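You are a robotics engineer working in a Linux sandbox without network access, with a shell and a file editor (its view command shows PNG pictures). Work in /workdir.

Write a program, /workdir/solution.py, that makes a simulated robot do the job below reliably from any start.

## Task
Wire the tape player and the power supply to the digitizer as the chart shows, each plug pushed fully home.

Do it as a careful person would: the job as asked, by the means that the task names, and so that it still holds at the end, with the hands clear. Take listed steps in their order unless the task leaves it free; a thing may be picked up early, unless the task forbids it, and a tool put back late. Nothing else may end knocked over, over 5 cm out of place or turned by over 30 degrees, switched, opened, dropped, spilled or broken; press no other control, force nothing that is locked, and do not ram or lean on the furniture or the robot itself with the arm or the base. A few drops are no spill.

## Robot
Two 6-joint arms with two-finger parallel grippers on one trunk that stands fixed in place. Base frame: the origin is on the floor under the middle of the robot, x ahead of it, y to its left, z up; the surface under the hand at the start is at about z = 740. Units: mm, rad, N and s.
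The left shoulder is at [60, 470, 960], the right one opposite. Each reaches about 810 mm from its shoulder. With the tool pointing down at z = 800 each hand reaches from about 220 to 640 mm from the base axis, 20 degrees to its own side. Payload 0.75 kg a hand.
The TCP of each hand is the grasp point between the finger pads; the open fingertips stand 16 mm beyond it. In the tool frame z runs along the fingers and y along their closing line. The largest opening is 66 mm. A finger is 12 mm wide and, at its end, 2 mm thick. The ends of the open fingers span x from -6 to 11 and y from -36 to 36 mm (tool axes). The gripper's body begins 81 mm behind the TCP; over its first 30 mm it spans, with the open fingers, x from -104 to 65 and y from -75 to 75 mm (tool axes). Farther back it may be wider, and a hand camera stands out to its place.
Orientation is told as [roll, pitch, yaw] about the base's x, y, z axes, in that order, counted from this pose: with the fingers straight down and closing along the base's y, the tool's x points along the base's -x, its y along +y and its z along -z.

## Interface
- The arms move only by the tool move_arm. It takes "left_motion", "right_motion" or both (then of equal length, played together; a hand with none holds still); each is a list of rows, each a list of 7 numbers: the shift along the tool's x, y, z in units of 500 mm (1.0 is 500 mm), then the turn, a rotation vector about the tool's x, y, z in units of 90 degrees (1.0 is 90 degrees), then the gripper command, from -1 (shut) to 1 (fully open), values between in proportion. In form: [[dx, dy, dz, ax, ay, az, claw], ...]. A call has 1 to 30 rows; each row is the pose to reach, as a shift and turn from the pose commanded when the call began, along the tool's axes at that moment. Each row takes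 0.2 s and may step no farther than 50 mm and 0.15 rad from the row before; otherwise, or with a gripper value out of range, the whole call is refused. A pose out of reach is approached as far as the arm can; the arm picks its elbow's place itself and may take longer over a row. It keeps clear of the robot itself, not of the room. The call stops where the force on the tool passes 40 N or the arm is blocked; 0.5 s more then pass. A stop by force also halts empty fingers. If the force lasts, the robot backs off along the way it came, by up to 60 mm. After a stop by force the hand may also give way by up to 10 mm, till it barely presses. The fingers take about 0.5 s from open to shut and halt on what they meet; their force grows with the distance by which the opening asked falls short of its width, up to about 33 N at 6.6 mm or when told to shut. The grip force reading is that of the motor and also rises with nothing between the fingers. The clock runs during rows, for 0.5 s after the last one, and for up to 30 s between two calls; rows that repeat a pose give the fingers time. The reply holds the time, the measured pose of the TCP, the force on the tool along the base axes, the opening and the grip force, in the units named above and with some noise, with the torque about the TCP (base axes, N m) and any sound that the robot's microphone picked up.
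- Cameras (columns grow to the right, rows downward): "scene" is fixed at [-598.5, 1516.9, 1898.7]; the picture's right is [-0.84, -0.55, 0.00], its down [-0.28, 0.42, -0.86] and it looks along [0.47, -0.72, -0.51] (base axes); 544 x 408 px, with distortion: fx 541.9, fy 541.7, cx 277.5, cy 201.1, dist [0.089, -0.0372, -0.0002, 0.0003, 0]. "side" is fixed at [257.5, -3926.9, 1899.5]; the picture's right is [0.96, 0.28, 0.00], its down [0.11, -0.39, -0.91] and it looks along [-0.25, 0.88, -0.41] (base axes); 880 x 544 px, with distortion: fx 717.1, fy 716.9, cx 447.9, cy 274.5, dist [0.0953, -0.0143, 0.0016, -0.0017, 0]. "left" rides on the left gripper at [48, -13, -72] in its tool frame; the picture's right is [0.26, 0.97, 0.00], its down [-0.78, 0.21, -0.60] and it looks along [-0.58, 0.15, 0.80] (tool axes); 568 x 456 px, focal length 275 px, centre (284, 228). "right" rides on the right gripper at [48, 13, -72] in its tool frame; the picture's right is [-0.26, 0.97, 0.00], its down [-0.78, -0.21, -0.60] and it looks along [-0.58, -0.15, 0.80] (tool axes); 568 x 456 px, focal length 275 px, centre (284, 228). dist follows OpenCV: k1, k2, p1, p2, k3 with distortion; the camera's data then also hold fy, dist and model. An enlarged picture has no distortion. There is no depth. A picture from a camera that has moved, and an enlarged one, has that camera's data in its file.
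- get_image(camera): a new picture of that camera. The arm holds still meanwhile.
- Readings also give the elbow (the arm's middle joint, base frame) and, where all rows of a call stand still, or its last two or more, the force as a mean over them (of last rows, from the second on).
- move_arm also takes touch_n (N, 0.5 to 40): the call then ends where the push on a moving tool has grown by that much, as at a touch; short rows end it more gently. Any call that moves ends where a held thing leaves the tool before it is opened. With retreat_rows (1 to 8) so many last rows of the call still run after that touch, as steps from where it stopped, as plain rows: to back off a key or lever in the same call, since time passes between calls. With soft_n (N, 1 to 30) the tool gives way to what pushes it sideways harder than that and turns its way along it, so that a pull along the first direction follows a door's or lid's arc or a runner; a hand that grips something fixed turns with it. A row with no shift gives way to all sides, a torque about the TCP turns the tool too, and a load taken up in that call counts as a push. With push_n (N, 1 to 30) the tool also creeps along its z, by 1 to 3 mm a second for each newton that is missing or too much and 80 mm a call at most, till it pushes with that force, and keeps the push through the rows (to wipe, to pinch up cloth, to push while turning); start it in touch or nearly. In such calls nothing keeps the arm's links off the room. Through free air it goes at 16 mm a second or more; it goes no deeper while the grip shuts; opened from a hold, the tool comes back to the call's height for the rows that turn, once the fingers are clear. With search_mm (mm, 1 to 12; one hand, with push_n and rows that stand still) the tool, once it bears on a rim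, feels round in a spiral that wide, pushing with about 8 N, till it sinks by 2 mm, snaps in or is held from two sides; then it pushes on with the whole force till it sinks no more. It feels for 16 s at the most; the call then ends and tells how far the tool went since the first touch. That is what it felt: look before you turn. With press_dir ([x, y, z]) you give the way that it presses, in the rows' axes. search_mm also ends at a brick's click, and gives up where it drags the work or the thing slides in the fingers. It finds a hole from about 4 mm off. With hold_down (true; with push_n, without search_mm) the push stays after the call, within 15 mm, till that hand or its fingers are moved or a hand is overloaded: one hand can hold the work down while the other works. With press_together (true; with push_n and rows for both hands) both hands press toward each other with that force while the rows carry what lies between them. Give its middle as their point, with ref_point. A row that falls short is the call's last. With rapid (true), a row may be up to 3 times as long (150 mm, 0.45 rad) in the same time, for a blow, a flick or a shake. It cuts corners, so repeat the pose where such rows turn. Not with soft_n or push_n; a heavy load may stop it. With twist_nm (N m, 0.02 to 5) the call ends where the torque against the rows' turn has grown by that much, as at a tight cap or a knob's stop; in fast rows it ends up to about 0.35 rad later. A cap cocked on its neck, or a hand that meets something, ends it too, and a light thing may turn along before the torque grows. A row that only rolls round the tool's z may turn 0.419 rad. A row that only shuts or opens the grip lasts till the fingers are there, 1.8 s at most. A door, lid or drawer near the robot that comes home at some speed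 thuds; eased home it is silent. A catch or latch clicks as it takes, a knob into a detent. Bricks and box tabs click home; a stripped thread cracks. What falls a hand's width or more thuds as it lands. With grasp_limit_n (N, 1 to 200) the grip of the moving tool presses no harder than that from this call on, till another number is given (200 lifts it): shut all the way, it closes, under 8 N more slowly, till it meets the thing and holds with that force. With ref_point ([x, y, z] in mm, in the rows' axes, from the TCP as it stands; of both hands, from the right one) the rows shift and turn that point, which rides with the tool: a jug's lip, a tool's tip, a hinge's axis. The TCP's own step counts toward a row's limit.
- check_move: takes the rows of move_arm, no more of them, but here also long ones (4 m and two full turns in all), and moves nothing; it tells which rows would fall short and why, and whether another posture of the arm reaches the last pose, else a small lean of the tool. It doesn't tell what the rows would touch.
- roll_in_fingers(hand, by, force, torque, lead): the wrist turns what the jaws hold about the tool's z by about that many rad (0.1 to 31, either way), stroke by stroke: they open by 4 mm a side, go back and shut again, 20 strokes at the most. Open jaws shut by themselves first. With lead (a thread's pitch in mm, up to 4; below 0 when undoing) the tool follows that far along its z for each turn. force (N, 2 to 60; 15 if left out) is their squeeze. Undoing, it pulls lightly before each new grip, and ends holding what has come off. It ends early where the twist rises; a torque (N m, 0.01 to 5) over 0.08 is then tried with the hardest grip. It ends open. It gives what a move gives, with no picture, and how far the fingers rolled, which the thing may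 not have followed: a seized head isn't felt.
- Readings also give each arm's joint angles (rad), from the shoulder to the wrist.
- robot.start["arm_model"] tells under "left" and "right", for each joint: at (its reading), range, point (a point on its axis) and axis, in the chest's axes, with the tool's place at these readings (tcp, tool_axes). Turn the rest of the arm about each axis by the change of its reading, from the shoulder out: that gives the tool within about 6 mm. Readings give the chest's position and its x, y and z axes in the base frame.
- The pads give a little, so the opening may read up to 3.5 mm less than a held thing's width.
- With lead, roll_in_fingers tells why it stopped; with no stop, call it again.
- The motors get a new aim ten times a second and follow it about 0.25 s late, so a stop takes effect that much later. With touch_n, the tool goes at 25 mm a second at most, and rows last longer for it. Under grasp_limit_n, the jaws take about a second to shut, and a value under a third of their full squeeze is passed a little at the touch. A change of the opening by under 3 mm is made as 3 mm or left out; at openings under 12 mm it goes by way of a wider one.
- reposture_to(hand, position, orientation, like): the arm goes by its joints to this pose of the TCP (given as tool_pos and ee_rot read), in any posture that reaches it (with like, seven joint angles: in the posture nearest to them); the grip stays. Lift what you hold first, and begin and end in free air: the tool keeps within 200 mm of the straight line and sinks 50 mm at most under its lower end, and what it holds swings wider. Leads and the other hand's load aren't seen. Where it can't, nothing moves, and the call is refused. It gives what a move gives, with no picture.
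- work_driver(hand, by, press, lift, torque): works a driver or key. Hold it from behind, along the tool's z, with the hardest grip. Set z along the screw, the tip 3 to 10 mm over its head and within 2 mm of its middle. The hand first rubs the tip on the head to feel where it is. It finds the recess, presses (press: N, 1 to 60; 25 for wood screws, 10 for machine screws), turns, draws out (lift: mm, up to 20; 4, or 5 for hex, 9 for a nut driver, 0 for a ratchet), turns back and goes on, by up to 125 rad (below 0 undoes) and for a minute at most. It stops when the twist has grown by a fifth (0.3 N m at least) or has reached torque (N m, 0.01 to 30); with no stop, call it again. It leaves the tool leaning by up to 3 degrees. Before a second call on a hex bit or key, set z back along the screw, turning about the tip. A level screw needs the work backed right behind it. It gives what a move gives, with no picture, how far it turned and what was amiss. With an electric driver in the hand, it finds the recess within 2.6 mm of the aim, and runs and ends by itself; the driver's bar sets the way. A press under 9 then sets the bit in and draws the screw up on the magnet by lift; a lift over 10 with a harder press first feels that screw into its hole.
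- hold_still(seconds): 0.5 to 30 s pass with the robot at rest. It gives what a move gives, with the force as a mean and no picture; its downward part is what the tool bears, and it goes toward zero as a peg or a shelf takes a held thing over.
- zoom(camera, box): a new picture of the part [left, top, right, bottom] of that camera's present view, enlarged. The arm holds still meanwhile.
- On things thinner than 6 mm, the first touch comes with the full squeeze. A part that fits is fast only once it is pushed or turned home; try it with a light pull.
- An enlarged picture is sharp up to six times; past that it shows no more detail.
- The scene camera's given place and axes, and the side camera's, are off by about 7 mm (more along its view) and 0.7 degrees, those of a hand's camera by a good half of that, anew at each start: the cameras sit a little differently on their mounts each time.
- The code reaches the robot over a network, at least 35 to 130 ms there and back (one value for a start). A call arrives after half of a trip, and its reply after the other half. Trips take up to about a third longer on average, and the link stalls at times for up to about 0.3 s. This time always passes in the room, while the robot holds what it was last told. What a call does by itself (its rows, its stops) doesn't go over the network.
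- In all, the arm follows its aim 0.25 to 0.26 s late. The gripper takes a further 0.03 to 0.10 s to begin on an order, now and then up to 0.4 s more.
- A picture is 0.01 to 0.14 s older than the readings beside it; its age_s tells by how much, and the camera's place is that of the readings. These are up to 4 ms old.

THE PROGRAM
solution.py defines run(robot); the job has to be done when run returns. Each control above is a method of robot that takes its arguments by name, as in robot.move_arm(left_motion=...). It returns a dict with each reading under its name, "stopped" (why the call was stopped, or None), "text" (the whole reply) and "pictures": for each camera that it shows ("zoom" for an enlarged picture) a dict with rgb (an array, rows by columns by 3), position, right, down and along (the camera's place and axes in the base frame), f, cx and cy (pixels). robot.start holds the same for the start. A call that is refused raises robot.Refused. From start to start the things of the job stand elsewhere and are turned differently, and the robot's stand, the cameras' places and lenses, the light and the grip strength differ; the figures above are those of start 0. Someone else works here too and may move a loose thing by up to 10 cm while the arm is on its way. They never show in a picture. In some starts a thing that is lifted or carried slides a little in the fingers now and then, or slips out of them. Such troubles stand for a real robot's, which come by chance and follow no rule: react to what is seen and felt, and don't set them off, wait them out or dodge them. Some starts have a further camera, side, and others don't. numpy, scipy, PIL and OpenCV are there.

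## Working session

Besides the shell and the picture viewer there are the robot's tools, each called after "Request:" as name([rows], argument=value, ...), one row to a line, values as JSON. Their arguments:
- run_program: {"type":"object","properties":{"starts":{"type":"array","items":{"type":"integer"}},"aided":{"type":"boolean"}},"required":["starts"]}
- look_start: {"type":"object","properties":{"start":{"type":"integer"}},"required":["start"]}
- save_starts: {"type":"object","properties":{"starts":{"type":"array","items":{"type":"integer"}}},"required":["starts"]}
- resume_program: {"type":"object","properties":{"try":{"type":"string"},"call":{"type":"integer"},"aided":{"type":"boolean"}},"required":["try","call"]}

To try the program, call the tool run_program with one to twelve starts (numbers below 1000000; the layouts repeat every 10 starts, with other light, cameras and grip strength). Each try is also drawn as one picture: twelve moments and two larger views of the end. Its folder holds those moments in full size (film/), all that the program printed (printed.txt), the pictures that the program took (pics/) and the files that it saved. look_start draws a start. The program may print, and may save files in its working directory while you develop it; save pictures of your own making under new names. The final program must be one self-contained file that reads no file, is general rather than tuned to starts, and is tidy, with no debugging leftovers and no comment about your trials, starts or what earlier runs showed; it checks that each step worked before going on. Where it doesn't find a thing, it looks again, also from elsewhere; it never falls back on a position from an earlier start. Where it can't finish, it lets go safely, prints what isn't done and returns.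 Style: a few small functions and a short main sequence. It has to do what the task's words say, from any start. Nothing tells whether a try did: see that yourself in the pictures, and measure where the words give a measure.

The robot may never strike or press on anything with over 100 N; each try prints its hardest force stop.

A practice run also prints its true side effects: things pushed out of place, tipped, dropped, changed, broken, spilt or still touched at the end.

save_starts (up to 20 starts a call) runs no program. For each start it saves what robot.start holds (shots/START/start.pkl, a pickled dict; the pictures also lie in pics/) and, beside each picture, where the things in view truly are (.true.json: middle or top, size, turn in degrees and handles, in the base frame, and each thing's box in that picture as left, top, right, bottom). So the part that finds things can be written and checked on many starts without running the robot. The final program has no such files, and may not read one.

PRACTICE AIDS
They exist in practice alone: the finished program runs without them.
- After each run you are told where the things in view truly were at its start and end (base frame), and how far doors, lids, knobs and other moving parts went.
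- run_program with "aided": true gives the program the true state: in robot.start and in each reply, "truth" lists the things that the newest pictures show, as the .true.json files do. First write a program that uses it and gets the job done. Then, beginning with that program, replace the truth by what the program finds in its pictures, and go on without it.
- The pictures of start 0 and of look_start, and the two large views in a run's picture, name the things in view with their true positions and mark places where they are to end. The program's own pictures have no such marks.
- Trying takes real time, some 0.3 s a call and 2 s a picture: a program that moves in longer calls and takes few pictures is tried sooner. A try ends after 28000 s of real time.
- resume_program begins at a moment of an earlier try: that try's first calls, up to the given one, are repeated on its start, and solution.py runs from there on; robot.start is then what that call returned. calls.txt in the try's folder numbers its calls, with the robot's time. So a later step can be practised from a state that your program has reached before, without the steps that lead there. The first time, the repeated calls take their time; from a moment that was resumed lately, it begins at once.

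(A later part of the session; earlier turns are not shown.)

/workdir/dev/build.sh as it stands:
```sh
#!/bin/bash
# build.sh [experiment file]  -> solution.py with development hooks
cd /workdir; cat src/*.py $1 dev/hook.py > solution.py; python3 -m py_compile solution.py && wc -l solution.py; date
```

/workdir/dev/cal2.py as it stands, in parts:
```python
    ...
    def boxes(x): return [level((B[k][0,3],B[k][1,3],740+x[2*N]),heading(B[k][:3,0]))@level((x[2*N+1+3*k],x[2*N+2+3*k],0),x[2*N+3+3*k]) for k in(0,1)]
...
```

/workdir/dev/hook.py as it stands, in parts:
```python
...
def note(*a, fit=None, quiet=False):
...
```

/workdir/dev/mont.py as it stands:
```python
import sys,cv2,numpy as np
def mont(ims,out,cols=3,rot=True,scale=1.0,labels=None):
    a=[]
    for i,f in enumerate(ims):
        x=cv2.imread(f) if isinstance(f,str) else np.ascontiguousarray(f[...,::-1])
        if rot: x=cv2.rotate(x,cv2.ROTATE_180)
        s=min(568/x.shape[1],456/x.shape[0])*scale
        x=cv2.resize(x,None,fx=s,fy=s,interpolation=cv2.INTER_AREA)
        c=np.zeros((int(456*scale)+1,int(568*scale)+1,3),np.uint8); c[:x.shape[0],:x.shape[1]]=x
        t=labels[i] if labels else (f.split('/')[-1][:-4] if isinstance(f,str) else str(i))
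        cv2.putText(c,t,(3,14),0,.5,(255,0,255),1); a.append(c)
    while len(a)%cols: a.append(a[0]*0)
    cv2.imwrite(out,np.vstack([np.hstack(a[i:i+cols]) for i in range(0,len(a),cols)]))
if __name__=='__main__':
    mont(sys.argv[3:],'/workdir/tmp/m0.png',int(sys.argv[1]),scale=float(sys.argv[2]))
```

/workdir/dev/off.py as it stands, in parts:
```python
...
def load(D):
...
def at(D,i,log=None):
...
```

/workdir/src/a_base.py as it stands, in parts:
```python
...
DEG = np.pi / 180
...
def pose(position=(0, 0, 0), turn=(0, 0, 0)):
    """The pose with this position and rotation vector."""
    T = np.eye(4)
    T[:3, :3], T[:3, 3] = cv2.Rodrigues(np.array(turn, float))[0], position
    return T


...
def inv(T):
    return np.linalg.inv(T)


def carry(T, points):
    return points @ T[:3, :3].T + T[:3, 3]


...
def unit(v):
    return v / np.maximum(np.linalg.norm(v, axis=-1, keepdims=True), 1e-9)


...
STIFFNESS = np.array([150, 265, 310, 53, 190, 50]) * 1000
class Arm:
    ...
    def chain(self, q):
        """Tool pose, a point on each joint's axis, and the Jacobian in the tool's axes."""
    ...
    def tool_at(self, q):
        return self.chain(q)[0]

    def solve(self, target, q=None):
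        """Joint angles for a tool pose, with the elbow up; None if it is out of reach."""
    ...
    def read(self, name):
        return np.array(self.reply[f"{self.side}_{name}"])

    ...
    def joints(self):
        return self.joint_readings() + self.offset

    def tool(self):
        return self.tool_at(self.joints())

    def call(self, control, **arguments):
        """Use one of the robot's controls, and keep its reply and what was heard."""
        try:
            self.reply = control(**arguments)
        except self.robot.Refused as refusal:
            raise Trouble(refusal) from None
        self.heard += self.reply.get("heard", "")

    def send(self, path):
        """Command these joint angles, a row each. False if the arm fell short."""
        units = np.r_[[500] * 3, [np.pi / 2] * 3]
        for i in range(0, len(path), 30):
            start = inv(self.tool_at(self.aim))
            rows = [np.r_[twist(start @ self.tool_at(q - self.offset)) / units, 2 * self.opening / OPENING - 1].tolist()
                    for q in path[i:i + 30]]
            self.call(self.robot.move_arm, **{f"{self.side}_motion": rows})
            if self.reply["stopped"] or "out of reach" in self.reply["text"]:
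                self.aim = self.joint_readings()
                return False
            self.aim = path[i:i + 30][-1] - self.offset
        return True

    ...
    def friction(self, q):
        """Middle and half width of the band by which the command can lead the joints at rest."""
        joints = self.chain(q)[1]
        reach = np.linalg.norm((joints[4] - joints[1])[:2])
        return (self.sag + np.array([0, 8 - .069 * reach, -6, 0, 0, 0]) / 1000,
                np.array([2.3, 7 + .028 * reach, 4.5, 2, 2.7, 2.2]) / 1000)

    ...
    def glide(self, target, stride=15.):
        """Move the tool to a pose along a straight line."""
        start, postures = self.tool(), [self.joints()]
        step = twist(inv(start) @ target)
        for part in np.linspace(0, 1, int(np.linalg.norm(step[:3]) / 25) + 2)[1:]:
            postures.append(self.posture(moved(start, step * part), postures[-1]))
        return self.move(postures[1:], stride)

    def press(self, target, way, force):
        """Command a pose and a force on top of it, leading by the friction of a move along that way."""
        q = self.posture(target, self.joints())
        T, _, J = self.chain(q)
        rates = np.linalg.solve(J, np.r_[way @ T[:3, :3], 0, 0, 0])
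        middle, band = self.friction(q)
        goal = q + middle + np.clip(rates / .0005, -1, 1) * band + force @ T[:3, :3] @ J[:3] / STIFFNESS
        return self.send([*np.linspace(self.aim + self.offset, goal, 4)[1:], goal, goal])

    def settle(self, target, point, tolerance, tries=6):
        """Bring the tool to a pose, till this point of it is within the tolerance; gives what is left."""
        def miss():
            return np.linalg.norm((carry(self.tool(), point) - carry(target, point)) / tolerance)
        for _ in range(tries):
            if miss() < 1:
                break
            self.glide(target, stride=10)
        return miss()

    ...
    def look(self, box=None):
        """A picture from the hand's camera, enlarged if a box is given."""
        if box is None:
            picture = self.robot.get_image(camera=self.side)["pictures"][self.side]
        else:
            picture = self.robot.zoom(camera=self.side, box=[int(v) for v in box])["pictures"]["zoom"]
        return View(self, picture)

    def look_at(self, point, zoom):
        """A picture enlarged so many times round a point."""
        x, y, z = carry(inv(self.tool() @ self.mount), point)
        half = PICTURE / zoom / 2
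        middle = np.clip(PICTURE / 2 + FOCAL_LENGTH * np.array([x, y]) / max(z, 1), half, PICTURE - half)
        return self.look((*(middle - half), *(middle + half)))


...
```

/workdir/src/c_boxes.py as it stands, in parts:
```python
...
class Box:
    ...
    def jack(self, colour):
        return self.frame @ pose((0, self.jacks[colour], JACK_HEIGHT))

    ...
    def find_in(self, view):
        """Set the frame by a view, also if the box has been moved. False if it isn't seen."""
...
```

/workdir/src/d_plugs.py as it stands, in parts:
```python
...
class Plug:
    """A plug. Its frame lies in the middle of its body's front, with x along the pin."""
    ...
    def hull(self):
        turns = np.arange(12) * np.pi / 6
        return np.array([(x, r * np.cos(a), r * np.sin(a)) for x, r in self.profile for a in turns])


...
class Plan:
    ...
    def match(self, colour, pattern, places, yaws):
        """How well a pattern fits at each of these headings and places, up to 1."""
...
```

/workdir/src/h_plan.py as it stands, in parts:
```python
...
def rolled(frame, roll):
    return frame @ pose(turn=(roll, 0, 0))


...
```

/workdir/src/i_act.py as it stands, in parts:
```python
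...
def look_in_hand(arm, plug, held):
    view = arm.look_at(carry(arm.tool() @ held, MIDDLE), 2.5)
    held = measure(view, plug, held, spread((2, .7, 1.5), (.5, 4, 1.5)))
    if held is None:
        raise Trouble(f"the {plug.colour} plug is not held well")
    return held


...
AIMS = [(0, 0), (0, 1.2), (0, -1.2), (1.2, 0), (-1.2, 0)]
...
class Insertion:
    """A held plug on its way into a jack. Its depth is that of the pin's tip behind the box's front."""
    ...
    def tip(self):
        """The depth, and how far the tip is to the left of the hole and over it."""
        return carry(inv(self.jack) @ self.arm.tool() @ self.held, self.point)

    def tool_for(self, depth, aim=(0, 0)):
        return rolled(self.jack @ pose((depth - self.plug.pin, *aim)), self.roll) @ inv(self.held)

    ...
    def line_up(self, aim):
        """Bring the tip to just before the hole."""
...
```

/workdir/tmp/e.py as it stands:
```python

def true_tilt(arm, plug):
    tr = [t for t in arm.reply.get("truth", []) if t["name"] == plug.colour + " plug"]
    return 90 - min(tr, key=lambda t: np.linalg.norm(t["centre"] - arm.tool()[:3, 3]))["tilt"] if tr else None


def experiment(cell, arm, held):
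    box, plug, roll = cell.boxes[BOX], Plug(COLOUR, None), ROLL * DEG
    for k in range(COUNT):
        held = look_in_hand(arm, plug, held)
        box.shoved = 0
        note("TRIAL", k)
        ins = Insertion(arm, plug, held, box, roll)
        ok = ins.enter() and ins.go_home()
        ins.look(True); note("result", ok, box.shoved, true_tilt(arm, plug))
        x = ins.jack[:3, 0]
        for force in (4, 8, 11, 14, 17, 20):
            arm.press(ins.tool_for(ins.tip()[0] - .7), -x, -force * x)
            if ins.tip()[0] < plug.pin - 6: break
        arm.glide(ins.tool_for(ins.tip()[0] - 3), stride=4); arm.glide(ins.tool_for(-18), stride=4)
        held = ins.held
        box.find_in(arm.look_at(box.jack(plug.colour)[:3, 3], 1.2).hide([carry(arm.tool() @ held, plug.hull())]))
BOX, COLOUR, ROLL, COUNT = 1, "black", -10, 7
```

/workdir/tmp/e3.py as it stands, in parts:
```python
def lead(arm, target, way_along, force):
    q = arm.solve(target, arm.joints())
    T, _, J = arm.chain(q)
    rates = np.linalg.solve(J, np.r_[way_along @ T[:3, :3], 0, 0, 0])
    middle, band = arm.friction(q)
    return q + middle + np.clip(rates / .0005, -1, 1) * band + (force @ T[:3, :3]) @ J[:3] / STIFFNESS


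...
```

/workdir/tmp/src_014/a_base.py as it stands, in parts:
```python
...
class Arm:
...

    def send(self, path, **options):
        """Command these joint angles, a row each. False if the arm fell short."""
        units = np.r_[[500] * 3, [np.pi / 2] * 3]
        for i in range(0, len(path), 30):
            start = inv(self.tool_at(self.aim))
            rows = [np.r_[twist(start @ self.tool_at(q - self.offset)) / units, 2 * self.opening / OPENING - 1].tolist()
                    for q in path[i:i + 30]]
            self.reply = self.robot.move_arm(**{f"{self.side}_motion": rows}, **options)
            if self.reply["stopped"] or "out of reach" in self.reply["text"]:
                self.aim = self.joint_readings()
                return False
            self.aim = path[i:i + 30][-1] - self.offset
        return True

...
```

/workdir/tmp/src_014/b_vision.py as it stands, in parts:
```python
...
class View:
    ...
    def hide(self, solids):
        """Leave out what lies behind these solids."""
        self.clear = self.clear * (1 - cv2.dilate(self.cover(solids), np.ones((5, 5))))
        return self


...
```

```bash
cd /workdir && cat > dev/trace.py <<'E'
"trace.py RUN from to box colour : hand position in the jack frame, command lead and force, for each move"
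exec(open('/workdir/dev/off.py').read())
np.set_printoptions(precision=1,suppress=True,linewidth=200)
D,a,b,bx,col=sys.argv[1:6]; log=pickle.load(open(D+'/log.pkl','rb')); J=None
for i in range(int(a),int(b)):
    if log[i][0]!='move_arm': continue
    cell,_=at(D,i,log); s='right_motion' in log[i][1]; arm=cell.arms[s]; box=cell.boxes[int(bx)]; arm.aim=log[i+1][3]['arms'][s][2]; arm.sag=log[i][3]['sag'][s]
    if J is None: J=box.jack(col)
    q=arm.joints(); T=arm.tool(); lead=(arm.aim+arm.offset-q)*1000; mid,band=arm.friction(q)
    tr=[t for t in log[i][2].get('truth',[]) if t['name']==col+' plug']; t=min(tr,key=lambda t:np.linalg.norm(t['centre']-T[:3,3])) if tr else None
    print(i,'tcp',carry(inv(J),T[:3,3]),'cmd',carry(inv(J),arm.tool_at(arm.aim+arm.offset-mid)[:3,3]),'lead-mid',lead-mid*1000,'F',arm.read('force')@J[:3,:3],t and (t['centre'],t['tilt']))
print('band',band*1000,'sag',arm.sag*1000,'dq/dx',np.linalg.solve(arm.chain(q)[2],np.r_[J[:3,0]@T[:3,:3],0,0,0])*1000,'q',q)
Jt=arm.chain(q)[2]; R=J[:3,:3].T@T[:3,:3]; C=R@Jt[:3]@np.diag(1/STIFFNESS)@Jt[:3].T@R.T; print('K',np.linalg.inv(C).round(2).tolist())
E
python3 dev/trace.py runs/020_start9 222 242 1 white;  python3 dev/trace.py runs/020_start8 104 130 1 yellow
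```

```text
224 tcp [-58.8  -0.6  36.8] cmd [-57.   -1.7  25.4] lead-mid [ -4.4  25.9 -12.1   1.9  -3.6  -2.8] F [-7.6 -9.2  1.4] ([473.0, -41.0, 809.0], 90)
225 tcp [-45.4   0.3  11.5] cmd [-45.6  -2.   -0.1] lead-mid [-3.2 22.6 -7.   3.7 -0.5 -5.7] F [-6.9 -8.3  2.5] ([486.0, -40.0, 784.0], 90)
227 tcp [-36.5   0.4  12.2] cmd [-37.1  -2.9  -0.3] lead-mid [-4.  21.3 -1.8  4.4 -1.9 -3.4] F [ -8.4 -10.4   1.7] ([495.0, -40.0, 785.0], 90)
229 tcp [-28.8   0.3  12.5] cmd [-25.4  -5.5   0.7] lead-mid [-10.2  27.  -15.7   1.3   8.2  -8.6] F [-12.9 -11.1   2.7] ([503.0, -40.0, 785.0], 90)
231 tcp [-25.2   0.4  12.4] cmd [-19.6  -8.    1.5] lead-mid [-12.9  16.1   6.9 -15.1 -12.3   3.8] F [-15.3 -11.5   2.1] ([507.0, -40.0, 785.0], 90)
232 tcp [-23.3   0.7  11.3] cmd [-16.7  -8.1   1.5] lead-mid [-15.1  17.3  -0.3 -10.2  -6.1  -4.2] F [-5.2  3.4  5.2] ([508.0, -40.0, 784.0], 91)
233 tcp [-23.2   0.6  11.1] cmd [-12.6 -15.4  -4.8] lead-mid [-26.8  27.5  -0.4 -14.5  -4.5  -5.7] F [-13.3  -2.5   8. ] ([508.0, -40.0, 784.0], 92)
234 tcp [-23.3   0.5  10.8] cmd [ -9.8 -18.5  -5.7] lead-mid [-33.   30.   -2.8 -16.7  -3.7  -5.8] F [-8.5  4.5  8.6] ([508.0, -40.0, 784.0], 93)
235 tcp [-23.3   0.5  10.7] cmd [ -2.9 -18.3   6.4] lead-mid [-38.   13.   -4.8 -30.2 -10.1   1.8] F [-14.9   1.2   5. ] ([508.0, -40.0, 784.0], 93)
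236 tcp [-23.2   0.6  10.8] cmd [  0.5 -20.9   7.6] lead-mid [-43.8  11.8  -5.2 -35.1 -11.2   1.8] F [-21.6  -5.6   2.8] ([508.0, -40.0, 784.0], 93)
237 tcp [-22.8   0.5  10.2] cmd [ -0.3 -26.8  -4.3] lead-mid [-49.9  28.2  -3.3 -28.7  -5.3  -4.6] F [-20.5  -1.4   8.1] ([508.0, -40.0, 784.0], 94)
238 tcp [-22.8   0.4  10.2] cmd [  3.5 -29.4  -3.1] lead-mid [-56.1  28.3  -6.2 -33.7  -6.5  -0.2] F [-24.3  -4.8   7.6] ([508.0, -40.0, 784.0], 94)
239 tcp [-22.7   0.5  10.2] cmd [  6.9 -32.1  -1.9] lead-mid [-61.8  27.   -6.3 -38.8  -8.   -0.2] F [-29.8  -7.4   6.7] ([509.0, -40.0, 784.0], 94)
240 tcp [-22.2   0.5  10.2] cmd [ 10.3 -34.8  -0.6] lead-mid [-67.4  26.   -8.1 -41.6  -6.7  -0.5] F [-23.8   1.6   8.8] ([509.0, -40.0, 784.0], 94)
band [ 2.3 22.9  4.5  2.   2.7  2.2] sag [-0.5 -0.6  0.7 -3.7 -4.   1. ] dq/dx [-1.3  3.  -6.   1.1  2.3 -2.8] q [ 0.9  1.   0.9 -0.4  1.   1. ]
K [[2.26, 1.84, -1.19], [1.84, 2.08, -1.11], [-1.19, -1.11, 1.19]]
106 tcp [-58.1  -1.7  35.8] cmd [-56.2  -4.   25.6] lead-mid [-3.3 19.1  2.3 -1.6 -6.1  4. ] F [ 0.1 -3.5  3.1] ([475.0, -184.0, 809.0], 90)
107 tcp [-46.1  -0.8  10.3] cmd [-44.3  -4.7   0.7] lead-mid [-2.  20.9 -2.2 -2.6  5.8  1.9] F [-0.2  3.5  2. ] ([483.0, -193.0, 783.0], 89)
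109 tcp [-36.6   0.9  13.7] cmd [-35.3   4.8  24.3] lead-mid [ -2.6 -19.4  -2.4  -1.2  -0.5  -8.6] F [-1.3  2.4 -3.6] ([490.0, -199.0, 787.0], 90)
110 tcp [-36.9  -1.6  11.8] cmd [-36.3  -5.1   0.5] lead-mid [-0.4 24.8 -3.8 -0.9  3.  -1.2] F [-0.7 -3.3  1.6] ([488.0, -201.0, 785.0], 89)
111 tcp [-36.9  -1.   12.4] cmd [-36.3  -2.5   2.7] lead-mid [-0.2 23.7 -8.3 -2.   2.6  2.5] F [-0.2 -8.5  1.1] ([488.0, -201.0, 785.0], 89)
112 tcp [-36.3  -0.6  12.7] cmd [-36.1  -1.9   2.8] lead-mid [-0.1 23.5 -7.5 -0.5 -0.1  1.9] F [ 0.5 -6.4  2.5] ([489.0, -201.0, 786.0], 90)
113 tcp [-36.6   0.8  12.7] cmd [-36.7  -2.1   2.5] lead-mid [-0.4 21.  -2.2  3.2 -0.2 -0.5] F [ 1.1 -5.7  2.9] ([490.0, -200.0, 786.0], 90)
115 tcp [-31.5  -0.   11.7] cmd [-23.    0.2  13.8] lead-mid [-15.2  -3.   -1.   -5.1  -0.6  -8.2] F [-4.5  9.2  1.3] ([492.0, -204.0, 785.0], 90)
117 tcp [-40.8   0.1  10.9] cmd [-40.   -2.4   1.9] lead-mid [ 0.3 19.7 -2.4 -4.3  1.7  1.6] F [  1.2 -10.8   2.2] ([487.0, -197.0, 784.0], 91)
119 tcp [-36.    0.5  13.7] cmd [-35.7   1.7  22.1] lead-mid [ -1.  -20.4   7.3   0.2  -2.5   5.4] F [-0.7 11.7 -4.1] ([490.0, -200.0, 787.0], 90)
120 tcp [-37.3  -1.7  10.9] cmd [-37.5  -5.5   0.9] lead-mid [ 1.3 22.2 -3.6  0.1  7.   4.3] F [ 0.9 -6.4  1.9] ([488.0, -201.0, 784.0], 90)
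121 tcp [-37.6   0.8  12.2] cmd [-35.2  -3.2   3.1] lead-mid [-2.8 19.5 -1.2 -3.4  6.1  2.3] F [ 0.6 -9.7  1.8] ([490.0, -199.0, 785.0], 90)
122 tcp [-37.1  -0.3  14.2] cmd [-36.3   0.9  22.3] lead-mid [  0.1 -17.2   3.6  -5.2   2.9   0.6] F [-0.7 11.2 -3.9] ([489.0, -200.0, 787.0], 90)
123 tcp [-36.7   0.6  14.1] cmd [-36.2  -2.5   3.2] lead-mid [ 0.2 23.8 -3.5 -2.   2.1  1.8] F [ 1.3 -9.1  1.7] ([490.0, -200.0, 787.0], 90)
125 tcp [-35.6   0.2  13.6] cmd [-35.6  -4.    2.1] lead-mid [-2.4 21.6  0.6  8.  -0.6 -5.2] F [ 1.  -2.9  3. ] ([490.0, -201.0, 787.0], 90)
126 tcp [-36.6  -0.5  13.3] cmd [-36.9  -0.3  12.7] lead-mid [-0.5 -0.3  1.9  2.4 -4.6 -1.6] F [ 0.4 -3.7 -1.8] ([489.0, -201.0, 786.0], 90)
128 tcp [-32.1   0.5  12.5] cmd [-22.8  -0.   14.6] lead-mid [-15.   -5.7   5.3 -11.4  -3.9  -5.3] F [-6.   2.9 -1.2] ([492.0, -203.0, 786.0], 89)
band [ 2.3 21.2  4.5  2.   2.7  2.2] sag [ 0.6  2.8 -2.7 -1.   0.8  2.7] dq/dx [-2.  -0.1  0.2 -0.2 -0.8 -1.7] q [ 0.7  0.8  1.3 -0.4  1.1  1.8]
K [[0.48, 0.24, -0.18], [0.24, 2.55, -1.3], [-0.18, -1.3, 1.47]]
```

```bash
cd /workdir && cp -r src tmp/src_020 && python3 - <<'E'
import re
p='src/a_base.py'; s=open(p).read()
a=s.index('    def press(self, target, way, force):'); b=s.index('    def settle(self')
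s=s[:a]+'''    def push(self, way, distance, forces):
        """Lead the tool by a distance along a way, and by each of these forces in turn, a row each."""
        q = self.joints()
        T, _, J = self.chain(q)
        way = np.r_[way @ T[:3, :3], 0, 0, 0]
        rates, (middle, band) = np.linalg.solve(J, way), self.friction(q)
        start = q + middle + np.clip(rates / .0005, -1, 1) * band
        return self.send([start, start, *(start + distance * rates + force * way @ J / STIFFNESS for force in forces)])

'''+s[b:]
s=s.replace('''self.call(self.robot.move_arm, **{f"{self.side}_motion": rows})''','''self.call(self.robot.move_arm, **{f"{self.side}_motion": rows}, **options)''').replace('def send(self, path):','def send(self, path, **options):')
s=s.replace("for force in forces)])","for force in forces)], rapid=True)")
open(p,'w').write(s)
E
cat > tmp/e5.py <<'E'


def true_state(arm, plug):
    tr = [t for t in arm.reply.get("truth", []) if t["name"] == plug.colour + " plug"]
    return 90 - min(tr, key=lambda t: np.linalg.norm(t["centre"] - arm.tool()[:3, 3]))["tilt"] if tr else None


def experiment(cell, arm, held):
    box, plug, roll = cell.boxes[BOX], Plug(COLOUR, None), ROLL * DEG
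    ins = Insertion(arm, plug, held, box, roll)
    for k, forces in enumerate(TRIALS):
        note("TRIAL", forces)
        for aim in AIMS[:3]:
            ins.line_up(aim)
            arm.push(ins.jack[:3, 0], 4 - ins.tip()[0], [1, 2, 3, 3])
            ins.look()
            if ins.tip()[0] > 1.2: break
            arm.glide(ins.tool_for(-6), stride=4)
        else:
            continue
        for again in range(2):
            box.shoved, heard, x = 0, len(arm.heard), ins.jack[:3, 0]
            arm.push(x, plug.pin - ins.tip()[0], forces)
            ins.look(True); note("result", "snap" in arm.heard[heard:], ins.tip(), box.shoved, true_state(arm, plug))
            if "snap" in arm.heard[heard:]: break
        for force in (14, 20, 26):
            arm.push(-ins.jack[:3, 0], 6, [force, 2, 2, 2])
            ins.look(True)
            if ins.tip()[0] < plug.pin - 5.5: break
        if ins.tip()[0] > -3: arm.push(-ins.jack[:3, 0], ins.tip()[0] + 5, [1, 2, 2, 2])
        arm.glide(ins.tool_for(-8), stride=4)
        ins.held = look_in_hand(arm, plug, ins.held)
        box.find_in(arm.look_at(box.jack(plug.colour)[:3, 3], 1.2).hide([carry(arm.tool() @ ins.held, plug.hull())]))
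        ins.jack = box.jack(plug.colour)
E
grep -n "tip\|roll" runs/020_start8/notes.txt | head -4; grep -n "tip\|roll" runs/020_start2/notes.txt | awk -F'[][]' '$2>176' | head -4
```

```text
23:[105] roll 0.0
24:[108] tip [-13. -0.8 -2. ] 32 0.91 [ 0.6 0.2 -0.1 -0. ]
25:[114] tip [-2.9 0.6 0.9] 39 1.0 [-0.5 0.2 -0.2 0.3]
26:[116] tip [ 1.7 -0. -0.2] 39 0.97 [-0.2 0. -0. -0.1]
76:[192] roll 0.0
77:[195] tip [-12.2 -0.5 1.5] 49 1.0 [0. 0.3 0.1 0. ]
78:[201] tip [-2.9 -0.1 -0.9] 49 0.98 [-0.2 0.1 0.1 0. ]
79:[203] tip [ 4.1 -0.2 -0.4] 52 1.0 [-0.1 0. 0. -0. ]
```

```bash
cd /workdir && (cat tmp/e5.py; echo 'BOX, COLOUR, ROLL, TRIALS = 1, "yellow", 0, [[8,8,8,8],[14,6,6,6],[18,6,6,6],[22,6,6,6],[26,6,6,6],[14,14,6,6],[18,18,6,6],[22,6,6,6]]') > tmp/e.py; python3 dev/resume.py 020_start8 108 tmp/e.py
```

```text
1724 solution.py
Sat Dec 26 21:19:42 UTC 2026
```

Request:
resume_program(try="020_start8", call=108, aided=true)

```text
start 8: the program ran to its end; ended at 365 s after 162 calls; force stops 0; side effects: vt yellow lead b is still touched; picture: runs/021_start8/film.png
truly, at the start (base frame, mm): yellow lead middle [447.0, -150.0, 743.0]; yellow plug middle [570.0, 25.0, 746.0], turned -35.0 degrees; yellow plug middle [323.0, -325.0, 746.0], turned 144.0 degrees; white lead middle [449.0, 35.0, 744.0]; white plug middle [588.0, 235.0, 746.0], turned -36.0 degrees; white plug middle [300.0, -156.0, 746.0], turned 136.0 degrees; red lead middle [409.0, -26.0, 743.0]; red plug middle [588.0, 179.0, 746.0], turned 157.0 degrees; red plug middle [205.0, -219.0, 746.0], turned -40.0 degrees; black lead middle [384.0, -175.0, 743.0]; black plug middle [508.0, -29.0, 746.0], turned 137.0 degrees; black plug middle [260.0, -321.0, 746.0], turned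 129.0 degrees; digitizer middle [492.0, -325.0, 777.0], turned -141.0 degrees; power supply middle [349.0, -464.0, 777.0], turned -134.0 degrees; wiring chart middle [573.0, -569.0, 882.0], turned -134.0 degrees
truly, at the end (base frame, mm): yellow lead middle [541.0, -160.0, 754.0]; yellow plug middle [571.0, 36.0, 747.0], turned -25.0 degrees; yellow plug middle [604.0, -341.0, 785.0], turned -169.0 degrees; white lead middle [448.0, 36.0, 744.0]; white plug middle [588.0, 235.0, 747.0], turned -36.0 degrees; white plug middle [300.0, -157.0, 746.0], turned 139.0 degrees; red lead middle [409.0, -26.0, 743.0]; red plug middle [588.0, 179.0, 746.0], turned 157.0 degrees; red plug middle [205.0, -219.0, 747.0], turned -36.0 degrees; black lead middle [384.0, -175.0, 743.0]; black plug middle [507.0, -27.0, 747.0], turned -38.0 degrees; black plug middle [259.0, -321.0, 747.0], turned 138.0 degrees; digitizer middle [553.0, -459.0, 777.0], turned -169.0 degrees; tape player middle [771.0, -120.0, 785.0], turned -139.0 degrees; power supply middle [347.0, -467.0, 777.0], turned -138.0 degrees; wiring chart middle [575.0, -654.0, 882.0], turned -151.0 degrees
```

```bash
cd /workdir && grep -v "find\|held" runs/021_start8/notes.txt | sed 's/\] [0-9]* [01]\.[0-9]* \[/] [/' | cut -c1-100 | awk '/TRIAL/{printf "\n"} {printf "%s ", $0}' | sed 's/\[[0-9]*\] tip//g' | cut -c1-900
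```

```text
[0] TRIAL [8, 8, 8, 8]  [-13.1 -0.8 -2. ] [ 0.6 0.2 -0.1 0. ]  [-3.9 0.1 -0. ] [-0.5 0.1 0. 0.2]  [ 1. -0.7 -1.1] [-0.3 0.1 -0.3 0.1]  [-6.7 0.5 -0.2] [ 0.3 -0.2 -0. -0. ]  [-2.9 0.4 1.4] [-0.1 0.1 0.1 0.1]  [0.9 0.7 0.6] [-0.1 -0. 0.2 0. ]  [-6.4 -1.8 -2. ] [ 0.1 0. -0. -0.1]  [-2.9 0.9 0.6] [-0.2 -0.2 -0.3 0.1]  [-3.4 0.4 -1.2] [ 0.1 0.1 -0. -0. ]  [ 0.7 0.2 -0.7] [0.1 0. 0. 0.1] 
[32] TRIAL [14, 6, 6, 6]  [-6.5 -0.4 0.7] [ 0.1 -0. 0.1 -0.1]  [-2.9 -0.4 -0.1] [-0.1 -0.1 -0. 0.1]  [ 2.8 -0.1 0.3] [0.1 0.1 0. 0. ]  [ 9.2 -0.1 0.1] [ 4.4 2.1 0.6 -1.4] [42] result False [ 9.2 -0.1 0.1] 4.37 1  [ 9.4 0.1 -0.2] [ 9.3 0.6 0.8 -1.8] [44] result False [ 9.4 0.1 -0.2] 9.31 2  [-3.7 1.4 0.4] [-0.4 -0.2 -1. 0.2] 
[49] TRIAL [18, 6, 6, 6]  [-8.8 -0.4 -0.2] [-0.2 -0.1 -0.1 0. ]  [-3.1 0. 0.4] [ 0. -0.2 -0.1 0.1]  [ 3.5 -0.1 0.2] [-0.4 0.2 0.1 -0. ]  [ 9. -0.1 0.2] [18.3 0.6 0.1 -2.9] [57] result False [ 9. -0.1 0.2] 18.31 1  [ 9.6 0.1 -0.3] [13. 1.3 1.5 -2.5] [59] result False [ 9.6 0.1 -0.3] 13.03 2  [-3.2 4.9 2.8] [-0.6 -0.4 -1.5 -0. ] 
[64] TRIAL [22, 6, 6, 6]  [-8.5 -0.3 -0.5] [-0.4 -0.1 -0.2 -0.1]  [-3.1 -0.3 -0.4] [-0.1 -0.2 -0. 0.1]  [ 3.4 -0.2 0.2] [ 0.1 -0.1 -0.1 -0. ]  [ 9.1 -0.1 0.1] [13.1 3.1 0.2 -1.6] [75] result False [ 9.1 -0.1 0.1] 13.06 0  [9.3 0.2 0.1] [15.9 2.3 0.2 -1.9] [77] result False [9.3 0.2 0.1] 15.9 0  [-6.9 3.1 2.1] [-0. -0.1 -0.2 0. ] 
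[82] TRIAL [26, 6, 6, 6]  [-8.8 0.7 -0. ] [-0.6 -0. -0.1 -0. ]  [-2.9 -0.1 0.2] [-0. 0. -0. 0.]  [ 3.3 -0.2 0.3] [-0.3 0.2 -0.2 0.1]  [ 9.9 -0.1 0.1] [18. 2.1 0.5 -1.7] [90] result False [ 9.9 -0.1 0.1] 17.95 0  [10.3 -0. 0. ] [15.6 0.8 -0.1 -1.2] [92] result False [10.3 -0. 0. ] 15.64 1  [-5.1 -0.9 -2. ] [ 0.1 0. -0.1 -0.1] 
[97] TRIAL [14, 14, 6, 6]  [-8.9 0.5 -0.7] [-0.2 -0. -0.1 0.3]  [-3.3 0.2 -0.4] [-0.1 0.2 0.2 -0. ]  [ 0.8 -0.3 1.2] [-0. 0.2 -0.2 0.1]  [-5.8 0.8 -0.2] [ 0.2 -0.3 0.1 0.1]  [-3.5 2.4 3.9] [ 0. -0. -0.1 0.1]  [-3.4 -0.3 1.1] [-0.2 0. -0.2 -0.1]  [ 3.3 -0.1 0.2] [ 0.3 0.2 0.3 -0. ]  [ 8.9 -0.1 -0.1] [15. 3.5 1.1 -2.6] [124] result False [ 8.9 -0.1 -0.1] 14.97 1  [ 9. 0.2 -0.4] [ 7.3 1.6 0. -1.4] [126] result False [ 9. 0.2 -0.4] 7.28 1  [-4.6 0. -0.6] [-0.9 -0.2 -0.9 0.2] 
[131] TRIAL [18, 18, 6, 6]  [-8.1 0.3 0.8] [ 0. 0. -0.2 0.3]  [-3.8 0.4 0.3] [0.1 0. 0.1 0.1]  [ 3. -0.2 0.1] [-0.1 0.1 0.1 0. ]  [ 9.4 -0. -0.2] [14.4 3. 0.6 -2.6] [140] result False [ 9.4 -0. -0.2] 14.41 1  [ 9.4 0.2 -0.3] [16.4 1.9 -0.3 -2. ] [142] result False [ 9.4 0.2 -0.3] 16.38 2  [-4.3 -0.1 -0.8] [-0.7 -0.3 -0.4 0.2] 
[147] TRIAL [22, 6, 6, 6]  [-8.4 0. 0.5] [-0.1 0. -0.1 0.2]  [-3.7 0. 0.3] [0.1 0.1 0.2 0.1]  [ 3.2 -0.2 0.1] [-0.1 0.1 -0.3 0.1]  [ 9.5 -0.1 -0. ] [13. 2.7 0.3 -2.5] [155] result False [ 9.5 -0.1 -0. ] 13.03 0  [ 9.8 0.1 -0.2] [12.1 2.5 1.1 -2.2] [157] result False [ 9.8 0.1 -0.2] 12.08 1  [-6. 0.1 -0.2] [-0.4 -0. -1.1 -0. ] cpu 11 s, 70 pictures 
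```

```bash
cd /workdir && python3 - <<'E'
p='src/a_base.py'; s=open(p).read()
a=s.index('    def push(self, way'); b=s.index('    def settle(self')
s=s[:a]+'''    def push(self, shift, force, point):
        """Lead the tool by a small shift, by the friction of that move, and by a force at a point of it."""
        q = self.joints()
        T, _, J = self.chain(q)
        shift, force, (middle, band) = shift @ T[:3, :3], force @ T[:3, :3], self.friction(q)
        rates = np.linalg.solve(J, np.r_[unit(shift), 0, 0, 0])
        start = q + middle + np.clip(rates / .0005, -1, 1) * band
        goal = start + np.linalg.norm(shift) * rates + np.r_[force, np.cross(point, force)] @ J / STIFFNESS
        before = self.aim + self.offset
        first = before if np.linalg.norm(before - goal) < np.linalg.norm(start - goal) else start
        return self.send([*np.linspace(first, goal, 4), goal, goal])

'''+s[b:]
s=s.replace(", **options)",")")
open(p,'w').write(s)
E
cat > tmp/e6.py <<'E'


def true_state(arm, plug):
    tr = [t for t in arm.reply.get("truth", []) if t["name"] == plug.colour + " plug"]
    return min(tr, key=lambda t: np.linalg.norm(t["centre"] - arm.tool()[:3, 3]))["tilt"] - 90 if tr else None


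def experiment(cell, arm, held):
    box, plug, roll = cell.boxes[BOX], Plug(COLOUR, None), ROLL * DEG
    ins = Insertion(arm, plug, held, box, roll)
    def push(distance, p, down=0, side=0):
        R = ins.jack[:3, :3]
        arm.push(R @ (1, side / 30, -down / 30) * distance, R @ (p, side, -down), carry(ins.held, np.array([5, 0, 0])))
    for k, (down, side) in enumerate(TRIALS):
        note("TRIAL", down, side)
        for aim in AIMS[:3]:
            ins.line_up(aim)
            push(5 - ins.tip()[0], 4)
            ins.look()
            if ins.tip()[0] > 1.8: break
            arm.glide(ins.tool_for(-6), stride=4)
        else:
            continue
        box.shoved, heard, out = 0, len(arm.heard), []
        push(max(1, plug.pin - 5 - ins.tip()[0]), 3)
        for p in range(7, 23, 2):
            push(.5, p, down, side)
            ins.look(True); out.append(f"{p}:{ins.tip()[0]:.1f}/{box.shoved:.1f}/{true_state(arm, plug)}")
            if "snap" in arm.heard[heard:] or box.shoved > 2.5: break
        note("result", "snap" in arm.heard[heard:], *out)
        for force in (4, 8, 11, 14, 17, 20):
            push(-1, -force)
            if ins.tip()[0] < plug.pin - 6: break
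        if ins.tip()[0] > -3: push(-ins.tip()[0] - 5, -2)
        arm.glide(ins.tool_for(-8), stride=4)
        ins.held = look_in_hand(arm, plug, ins.held)
        box.find_in(arm.look_at(box.jack(plug.colour)[:3, 3], 1.2).hide([carry(arm.tool() @ ins.held, plug.hull())]))
        ins.jack = box.jack(plug.colour)
E
(cat tmp/e6.py; echo 'BOX, COLOUR, ROLL, TRIALS = 1, "yellow", 0, [(0,0),(3,0),(5,0),(7,0),(0,-3),(3,-3),(5,0),(3,0)]') > tmp/e.py; python3 dev/resume.py 020_start8 108 tmp/e.py
```

```text
1731 solution.py
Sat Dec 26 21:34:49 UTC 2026
```

Request:
resume_program(try="020_start8", call=108, aided=true)

```text
start 8: the program ran to its end; ended at 401 s after 183 calls; force stops 0; side effects: vt yellow lead b is still touched; picture: runs/022_start8/film.png
truly, at the start (base frame, mm): yellow lead middle [447.0, -150.0, 743.0]; yellow plug middle [570.0, 25.0, 746.0], turned -35.0 degrees; yellow plug middle [323.0, -325.0, 746.0], turned 144.0 degrees; white lead middle [449.0, 35.0, 744.0]; white plug middle [588.0, 235.0, 746.0], turned -36.0 degrees; white plug middle [300.0, -156.0, 746.0], turned 136.0 degrees; red lead middle [409.0, -26.0, 743.0]; red plug middle [588.0, 179.0, 746.0], turned 157.0 degrees; red plug middle [205.0, -219.0, 746.0], turned -40.0 degrees; black lead middle [384.0, -175.0, 743.0]; black plug middle [508.0, -29.0, 746.0], turned 137.0 degrees; black plug middle [260.0, -321.0, 746.0], turned 129.0 degrees; digitizer middle [492.0, -325.0, 777.0], turned -141.0 degrees; power supply middle [349.0, -464.0, 777.0], turned -134.0 degrees; wiring chart middle [573.0, -569.0, 882.0], turned -134.0 degrees
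truly, at the end (base frame, mm): yellow lead middle [465.0, -110.0, 756.0]; yellow plug middle [570.0, 27.0, 747.0], turned -47.0 degrees; yellow plug middle [530.0, -241.0, 783.0], turned -151.0 degrees; white lead middle [448.0, 36.0, 744.0]; white plug middle [588.0, 235.0, 747.0], turned -36.0 degrees; white plug middle [300.0, -157.0, 746.0], turned 139.0 degrees; red lead middle [409.0, -26.0, 743.0]; red plug middle [588.0, 179.0, 746.0], turned 157.0 degrees; red plug middle [205.0, -219.0, 747.0], turned -34.0 degrees; black lead middle [383.0, -174.0, 744.0]; black plug middle [504.0, -25.0, 747.0], turned -40.0 degrees; black plug middle [257.0, -319.0, 747.0], turned 139.0 degrees; digitizer middle [513.0, -368.0, 777.0], turned -152.0 degrees; tape player middle [771.0, -120.0, 785.0], turned -139.0 degrees; power supply middle [348.0, -466.0, 777.0], turned -136.0 degrees; wiring chart middle [573.0, -569.0, 882.0], turned -134.0 degrees
```

```bash
cd /workdir && grep  "TRIAL\|result\|heard\|rror" runs/022_start8/notes.txt | cut -c1-200
```

```text
[0] TRIAL 0 0
[16] result False 7:7.7/-0.2/0 9:8.4/1.5/-1 11:9.1/6.5/-1
[21] TRIAL 3 0
[44] heard snap
[45] result True 7:7.5/0.1/0 9:8.4/0.2/0 11:9.4/0.3/0 13:9.5/0.4/0 15:13.6/16.3/0
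[48] heard pop
[51] TRIAL 5 0
[65] result False 7:7.4/0.0/0 9:8.5/-0.1/0 11:8.8/-0.1/0 13:9.3/5.6/1
[70] TRIAL 7 0
[94] result False 7:4.1/-0.0/1 9:7.4/-0.0/2 11:6.8/0.1/5 13:6.8/-0.1/5 15:7.1/0.2/5 17:7.5/5.9/5
[99] TRIAL 0 -3
[113] result False 7:7.5/0.0/0 9:9.2/2.8/-1
[118] TRIAL 3 -3
[132] result False 7:8.1/-0.2/0 9:8.4/0.1/0 11:9.2/2.2/-1 13:9.2/9.2/-1
[137] TRIAL 5 0
[155] result False 7:7.7/0.1/1 9:7.9/0.3/1 11:8.1/0.1/2 13:8.3/1.5/2 15:8.7/11.7/1
[160] TRIAL 3 0
[178] result False 7:7.3/-0.1/0 9:8.6/-0.3/0 11:9.1/-0.4/0 13:10.1/5.8/0
```

```bash
cd /workdir && cat > tmp/p14.py <<'E'
exec(open('/workdir/dev/off.py').read())
num=lambda s:[float(x) for x in re.findall(r'-?\d+\.?\d*(?:e-?\d+)?',s)]
for d in sorted(glob.glob('runs/014_*')):
    log=pickle.load(open(d+'/log.pkl','rb')); cur='';f=None;K=None
    for l in open(d+'/notes.txt'):
        m=re.match(r'\[(\d+)\] (\S+)(.*)',l)
        if not m: continue
        i,k,r=int(m[1]),m[2],m[3]
        if k=='JOB':
            if ':' in cur: print(cur)
            w=r.split(']')[-1].split(); col=r.split()[0]; cur=f'{d[-1]} {col[:3]} {w[0][0]} {w[2][:3]}'; f=None; K=None; bx={'tap':0,'dig':1,'pow':2}.get(w[2][:3])
        elif k=='push':
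            f=num(r)[0]
            if K is None and bx is not None:
                cell,v=at(d,i,log); arm=v.arm; T,_,J=arm.chain(arm.joints()); x=cell.boxes[bx].frame[:3,0]@T[:3,:3]
                rates=np.linalg.solve(J,np.r_[x,0,0,0]); K=(rates**2*STIFFNESS).sum(); cur+=f' K{K:.1f}'
        elif k=='tip' and f is not None and K:
            v=num(r); pin=9.5 if col=='black' else 14.2; cur+=f' {f+K*(pin-v[0]):.0f}:{v[0]-pin:.1f}'+(f'<{v[5]:.0f}>' if v[5]>1.2 else ''); f=None
    if ':' in cur: print(cur)
E
python3 tmp/p14.py
```

```text
0 red r dig K7.0 39:-5.5 38:-4.4 42:-4.6 13:-0.2
0 whi r dig K8.5 52:-6.1 49:-4.9 16:-0.7
0 bla r pow K4.6 24:-5.2 19:-2.7 12:-0.4
0 bla r dig K6.6 36:-5.5 25:-2.7 3:1.0
0 whi l tap K5.1 30:-5.8 28:-4.2 13:-0.5
0 red l tap K4.9 34:-6.9 18:-2.3 12:-0.4
0 yel l tap K5.3 33:-6.3 36:-5.5 14:-0.8
0 yel l dig K8.9 65:-7.3 59:-5.8 58:-5.4 58:-5.2 48:-3.8<13> 51:-3.9<12> 49:-5.5 52:-5.1<3> 50:-4.5<5> 55:-4.8<8> 58:-4.9<8> 45:-5.1 49:-4.7<2> 58:-5.4<5> 54:-4.7<6> 58:-4.9<7> 49:-5.5 43:-4.1<1> 43:-3.7<2> 16:-0.4
1 bla r dig K5.0 24:-4.8 22:-3.0 21:-2.2 23:-2.1<1> 27:-2.5<10> 29:-2.6<12> 24:-4.7 23:-3.1 32:-4.4<5> 39:-5.4<8> 43:-5.7<9>
1 whi r dig K9.2 55:-6.0 46:-4.3 42:-3.5 15:-0.3
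1 bla r pow K2.5 13:-5.2 14:-3.0 17:-2.8 10:1.0
1 whi l tap K6.1 34:-5.5 34:-4.4 17:-1.2
1 red l tap K5.8 36:-6.3 36:-5.1 15:-0.8
1 red r dig K8.9 53:-5.9 42:-3.9 9:0.1
1 yel l tap K6.1 61:-10.0<1> 63:-9.1 62:-8.6 64:-8.5 61:-7.7 40:-3.9<2> 45:-4.3<2> 49:-4.4<3> 28:-0.3<2> 49:-8.1 55:-7.9 57:-7.7 60:-7.8 56:-6.9 56:-6.6 60:-6.7<2> 46:-4.0<1> 52:-4.3<5>
3 bla r pow K2.5 13:-5.1 15:-3.1 17:-2.7 18:-2.4<3> 20:-2.4<9> 22:-2.2<10> 11:-4.2 17:-4.1<2> 21:-4.2<6> 21:-3.4<8> 22:-3.2<10>
3 yel l dig K33.0 165:-5.0 146:-4.2 43:-1.0
3 yel l tap K39.5 59:-1.5 39:-0.8
3 red l dig K35.7 129:-3.6 28:-0.6
3 whi l dig K26.3 187:-7.1 115:-4.1 120:-4.2 141:-4.9<2> 130:-4.4<3> 137:-4.6<6> 145:-4.8<5> 163:-6.2 162:-5.9 144:-5.1<6> 125:-4.3<14>
3 bla r dig K1.2 7:-5.9 11:-3.4 13:-2.6<9> 15:-2.7<14>
3 red l tap K39.4 252:-6.4<2> 173:-4.2 140:-3.3 115:-2.6 207:-4.9 221:-5.2 224:-5.2 243:-5.6 266:-6.1 193:-4.9 236:-5.8 231:-5.6 201:-4.8 199:-4.7 189:-4.4 7:0.3
7 red r dig K11.3 61:-5.4 53:-4.1 53:-3.8 24:-1.1
7 bla r pow K6.9 28:-4.0 29:-3.2 29:-2.8 34:-3.2 37:-3.3<2> 40:-3.5<7> 44:-3.6<9>
7 bla r dig K7.6 34:-4.4 28:-2.8 28:-2.4<2> 26:-1.8<3> 32:-2.3<9> 34:-2.4<11> 31:-4.1 30:-3.0 34:-3.2<3> 31:-2.5<5> 34:-2.6<6> 32:-2.1<7>
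7 red l tap K7.1 37:-5.2 13:-0.9
7 whi l tap K7.5 40:-5.4 38:-4.1 11:-0.2
7 yel l dig K6.9 63:-9.1 73:-9.5<2> 92:-11.8<16>
7 yel l tap K7.9 43:-5.5 39:-4.1 16:-0.7
7 whi r dig K25.3 134:-5.3 91:-3.3 83:-2.9 53:-1.6 9:0.2
7 yel l dig K10.8 110:-10.2 110:-9.6<4> 128:-11.0<13>
7 bla r pow K8.0 32:-4.0 28:-2.7 1:1.1
9 whi r dig K15.0 73:-4.9 53:-3.1 52:-2.8 15:-0.2
9 whi l tap K6.0 34:-5.7 31:-4.0 18:-1.3
9 red r dig K9.6 53:-5.5 47:-4.2 46:-3.8 13:-0.1
9 bla r pow K5.4 27:-5.0 7:0.0
9 red l tap K5.9 37:-6.2 25:-3.1 14:-0.7
9 yel l dig K8.3 61:-7.4<1> 39:-3.9<2> 42:-3.9<6> 51:-4.7<8> 47:-5.7 56:-5.9<2> 56:-5.5<4> 58:-5.6<6> 64:-6.0<5> 66:-6.0<11>
9 yel l tap K6.3 35:-5.5 35:-4.5 11:-0.2
9 bla r dig K9.1 42:-4.6 33:-2.9<1> 34:-2.6<6> 36:-2.7<6> 39:-2.8<10>
9 bla r dig K11.7 46:-3.9 41:-2.9 40:-2.6<2> 41:-2.5<3> 47:-2.8<5> 49:-2.8<7> 53:-4.5 61:-4.6<2> 72:-5.3<5> 62:-4.3<7> 69:-4.7<9>
```

```bash
cd /workdir && python3 - <<'E'
p='src/a_base.py'; s=open(p).read()
a=s.index('    def push(self, shift'); b=s.index('    def settle(self')
s=s[:a]+'''    def lead(self, shift, force, point):
        """The command for a small shift of the tool against friction, and against a force at a point of it."""
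        q = self.joints()
        T, _, J = self.chain(q)
        shift, force, (middle, band) = shift @ T[:3, :3], force @ T[:3, :3], self.friction(q)
        rates = np.linalg.solve(J, np.r_[unit(shift), 0, 0, 0])
        return (q + middle + np.clip(rates / .0005, -1, 1) * band + np.linalg.norm(shift) * rates
                + np.r_[force, np.cross(point, force)] @ J / STIFFNESS)

'''+s[b:]
open(p,'w').write(s)
E
cat > tmp/e7.py <<'E'


def true_state(arm, plug):
    tr = [t for t in arm.reply.get("truth", []) if t["name"] == plug.colour + " plug"]
    return min(tr, key=lambda t: np.linalg.norm(t["centre"] - arm.tool()[:3, 3]))["tilt"] - 90 if tr else None


class Ins(Insertion):
    dip = 0
    def tool_for(self, depth, aim=(0, 0)):
        return rolled(self.jack @ pose((depth, *aim), (0, self.dip, 0)) @ pose((-self.plug.pin, 0, 0)), self.roll) @ inv(self.held)

    def push(self, *steps):
        R, point = self.jack[:3, :3], carry(self.held, np.array([5, 0, 0]))
        return self.arm.send([self.arm.lead(R @ (x, 0, z), R @ (p, 0, -d), point) for x, z, p, d in steps])


def experiment(cell, arm, held):
    box, plug, roll = cell.boxes[BOX], Plug(COLOUR, None), ROLL * DEG
    ins = Ins(arm, plug, held, box, roll)
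    for k, (dip, sink, P, D) in enumerate(TRIALS):
        note("TRIAL", dip, sink, P, D)
        ins.dip = dip * DEG
        arm.glide(ins.tool_for(-6), stride=4)
        for aim in AIMS[:3]:
            ins.line_up(aim)
            x = 5 - ins.tip()[0]
            ins.push(*[(max(x * a, .01), 0, 4 * a, 0) for a in (0, 0, .3, .6, 1, 1, 1)])
            ins.look()
            if ins.tip()[0] > 1.8: break
            arm.glide(ins.tool_for(-6), stride=4)
        else:
            continue
        box.shoved, heard, out = 0, len(arm.heard), []
        def say():
            ins.look(True); out.append(f"{ins.tip()[0]:.1f}/{box.shoved:.1f}/{true_state(arm, plug)}")
        for _ in range(2):
            ins.push(*[(max(.5, min(2.5, .55 * plug.pin - ins.tip()[0])), 0, 6, 0)] * 3)
        say()
        x = max(1, .75 * plug.pin - ins.tip()[0])
        ins.push((x / 2, -sink / 2, 7, D), (x, -sink, (7 + P) / 2, D), (x, -sink, P, D), (x, -sink, P, D), (x, -sink, 6, D / 2), (x, -sink, 4, 0), (x, -sink, 4, 0))
        say()
        note("result", "snap" in arm.heard[heard:], *out)
        for force in (4, 8, 11, 14, 17, 20):
            ins.push(*[(-1, 0, -force, 0)] * 3)
            if ins.tip()[0] < plug.pin - 7: break
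        if ins.tip()[0] > -3: ins.push(*[(-ins.tip()[0] - 5, 0, -2, 0)] * 3)
        arm.glide(ins.tool_for(-8), stride=4)
        ins.held = look_in_hand(arm, plug, ins.held)
        box.find_in(arm.look_at(box.jack(plug.colour)[:3, 3], 1.2).hide([carry(arm.tool() @ ins.held, plug.hull())]))
        ins.jack = box.jack(plug.colour)
E
(cat tmp/e7.py; echo 'BOX, COLOUR, ROLL, TRIALS = 1, "yellow", 0, [(2,1,17,5),(3,1.5,17,7),(0,1,17,5),(3,1.5,20,9),(2,1,17,3),(3,1.5,20,7),(0,1,20,7),(3,1.5,20,5)]') > tmp/e.py; python3 dev/resume.py 020_start8 108 tmp/e.py
```

```text
1741 solution.py
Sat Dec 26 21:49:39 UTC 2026
```

Request:
resume_program(try="020_start8", call=108, aided=true)

```text
start 8: the program ran to its end; ended at 352 s after 147 calls; force stops 0; side effects: vt yellow lead b is still touched; picture: runs/023_start8/film.png
truly, at the start (base frame, mm): yellow lead middle [447.0, -150.0, 743.0]; yellow plug middle [570.0, 25.0, 746.0], turned -35.0 degrees; yellow plug middle [323.0, -325.0, 746.0], turned 144.0 degrees; white lead middle [449.0, 35.0, 744.0]; white plug middle [588.0, 235.0, 746.0], turned -36.0 degrees; white plug middle [300.0, -156.0, 746.0], turned 136.0 degrees; red lead middle [409.0, -26.0, 743.0]; red plug middle [588.0, 179.0, 746.0], turned 157.0 degrees; red plug middle [205.0, -219.0, 746.0], turned -40.0 degrees; black lead middle [384.0, -175.0, 743.0]; black plug middle [508.0, -29.0, 746.0], turned 137.0 degrees; black plug middle [260.0, -321.0, 746.0], turned 129.0 degrees; digitizer middle [492.0, -325.0, 777.0], turned -141.0 degrees; power supply middle [349.0, -464.0, 777.0], turned -134.0 degrees; wiring chart middle [573.0, -569.0, 882.0], turned -134.0 degrees
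truly, at the end (base frame, mm): yellow lead middle [449.0, -95.0, 758.0]; yellow plug middle [569.0, 27.0, 747.0], turned -46.0 degrees; yellow plug middle [506.0, -214.0, 787.0], turned -130.0 degrees; white lead middle [448.0, 36.0, 744.0]; white plug middle [589.0, 235.0, 747.0], turned -32.0 degrees; white plug middle [301.0, -157.0, 747.0], turned 139.0 degrees; red lead middle [409.0, -26.0, 743.0]; red plug middle [588.0, 179.0, 746.0], turned 157.0 degrees; red plug middle [205.0, -219.0, 747.0], turned -33.0 degrees; black lead middle [382.0, -173.0, 744.0]; black plug middle [503.0, -24.0, 747.0], turned -41.0 degrees; black plug middle [256.0, -318.0, 747.0], turned 139.0 degrees; digitizer middle [506.0, -354.0, 777.0], turned -149.0 degrees; tape player middle [771.0, -120.0, 785.0], turned -139.0 degrees; power supply middle [349.0, -464.0, 777.0], turned -134.0 degrees; wiring chart middle [573.0, -569.0, 882.0], turned -134.0 degrees
```

```bash
cd /workdir && grep  "TRIAL\|result\|rror" runs/023_start8/notes.txt | cut -c1-200
```

```text
[0] TRIAL 2 1 17 5
[15] result False 7.7/-0.3/-2 9.2/0.4/3
[21] TRIAL 3 1.5 17 7
[30] result False 7.1/0.2/-3 8.9/0.8/3
[36] TRIAL 0 1 17 5
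[56] result True 7.8/-0.3/-1 13.5/1.3/2
[62] TRIAL 3 1.5 20 9
[73] result False 7.1/-0.1/-3 9.2/-0.5/4
[78] TRIAL 2 1 17 3
[89] result False 8.2/-0.3/-2 12.1/10.8/-1
[95] TRIAL 3 1.5 20 7
[108] result False 6.8/0.3/-3 8.1/12.8/4
[113] TRIAL 0 1 20 7
[122] result False 7.7/0.4/1 21.8/0.4/1
[128] TRIAL 3 1.5 20 5
[142] result False 14.4/0.0/-2 23.8/0.0/-2
```

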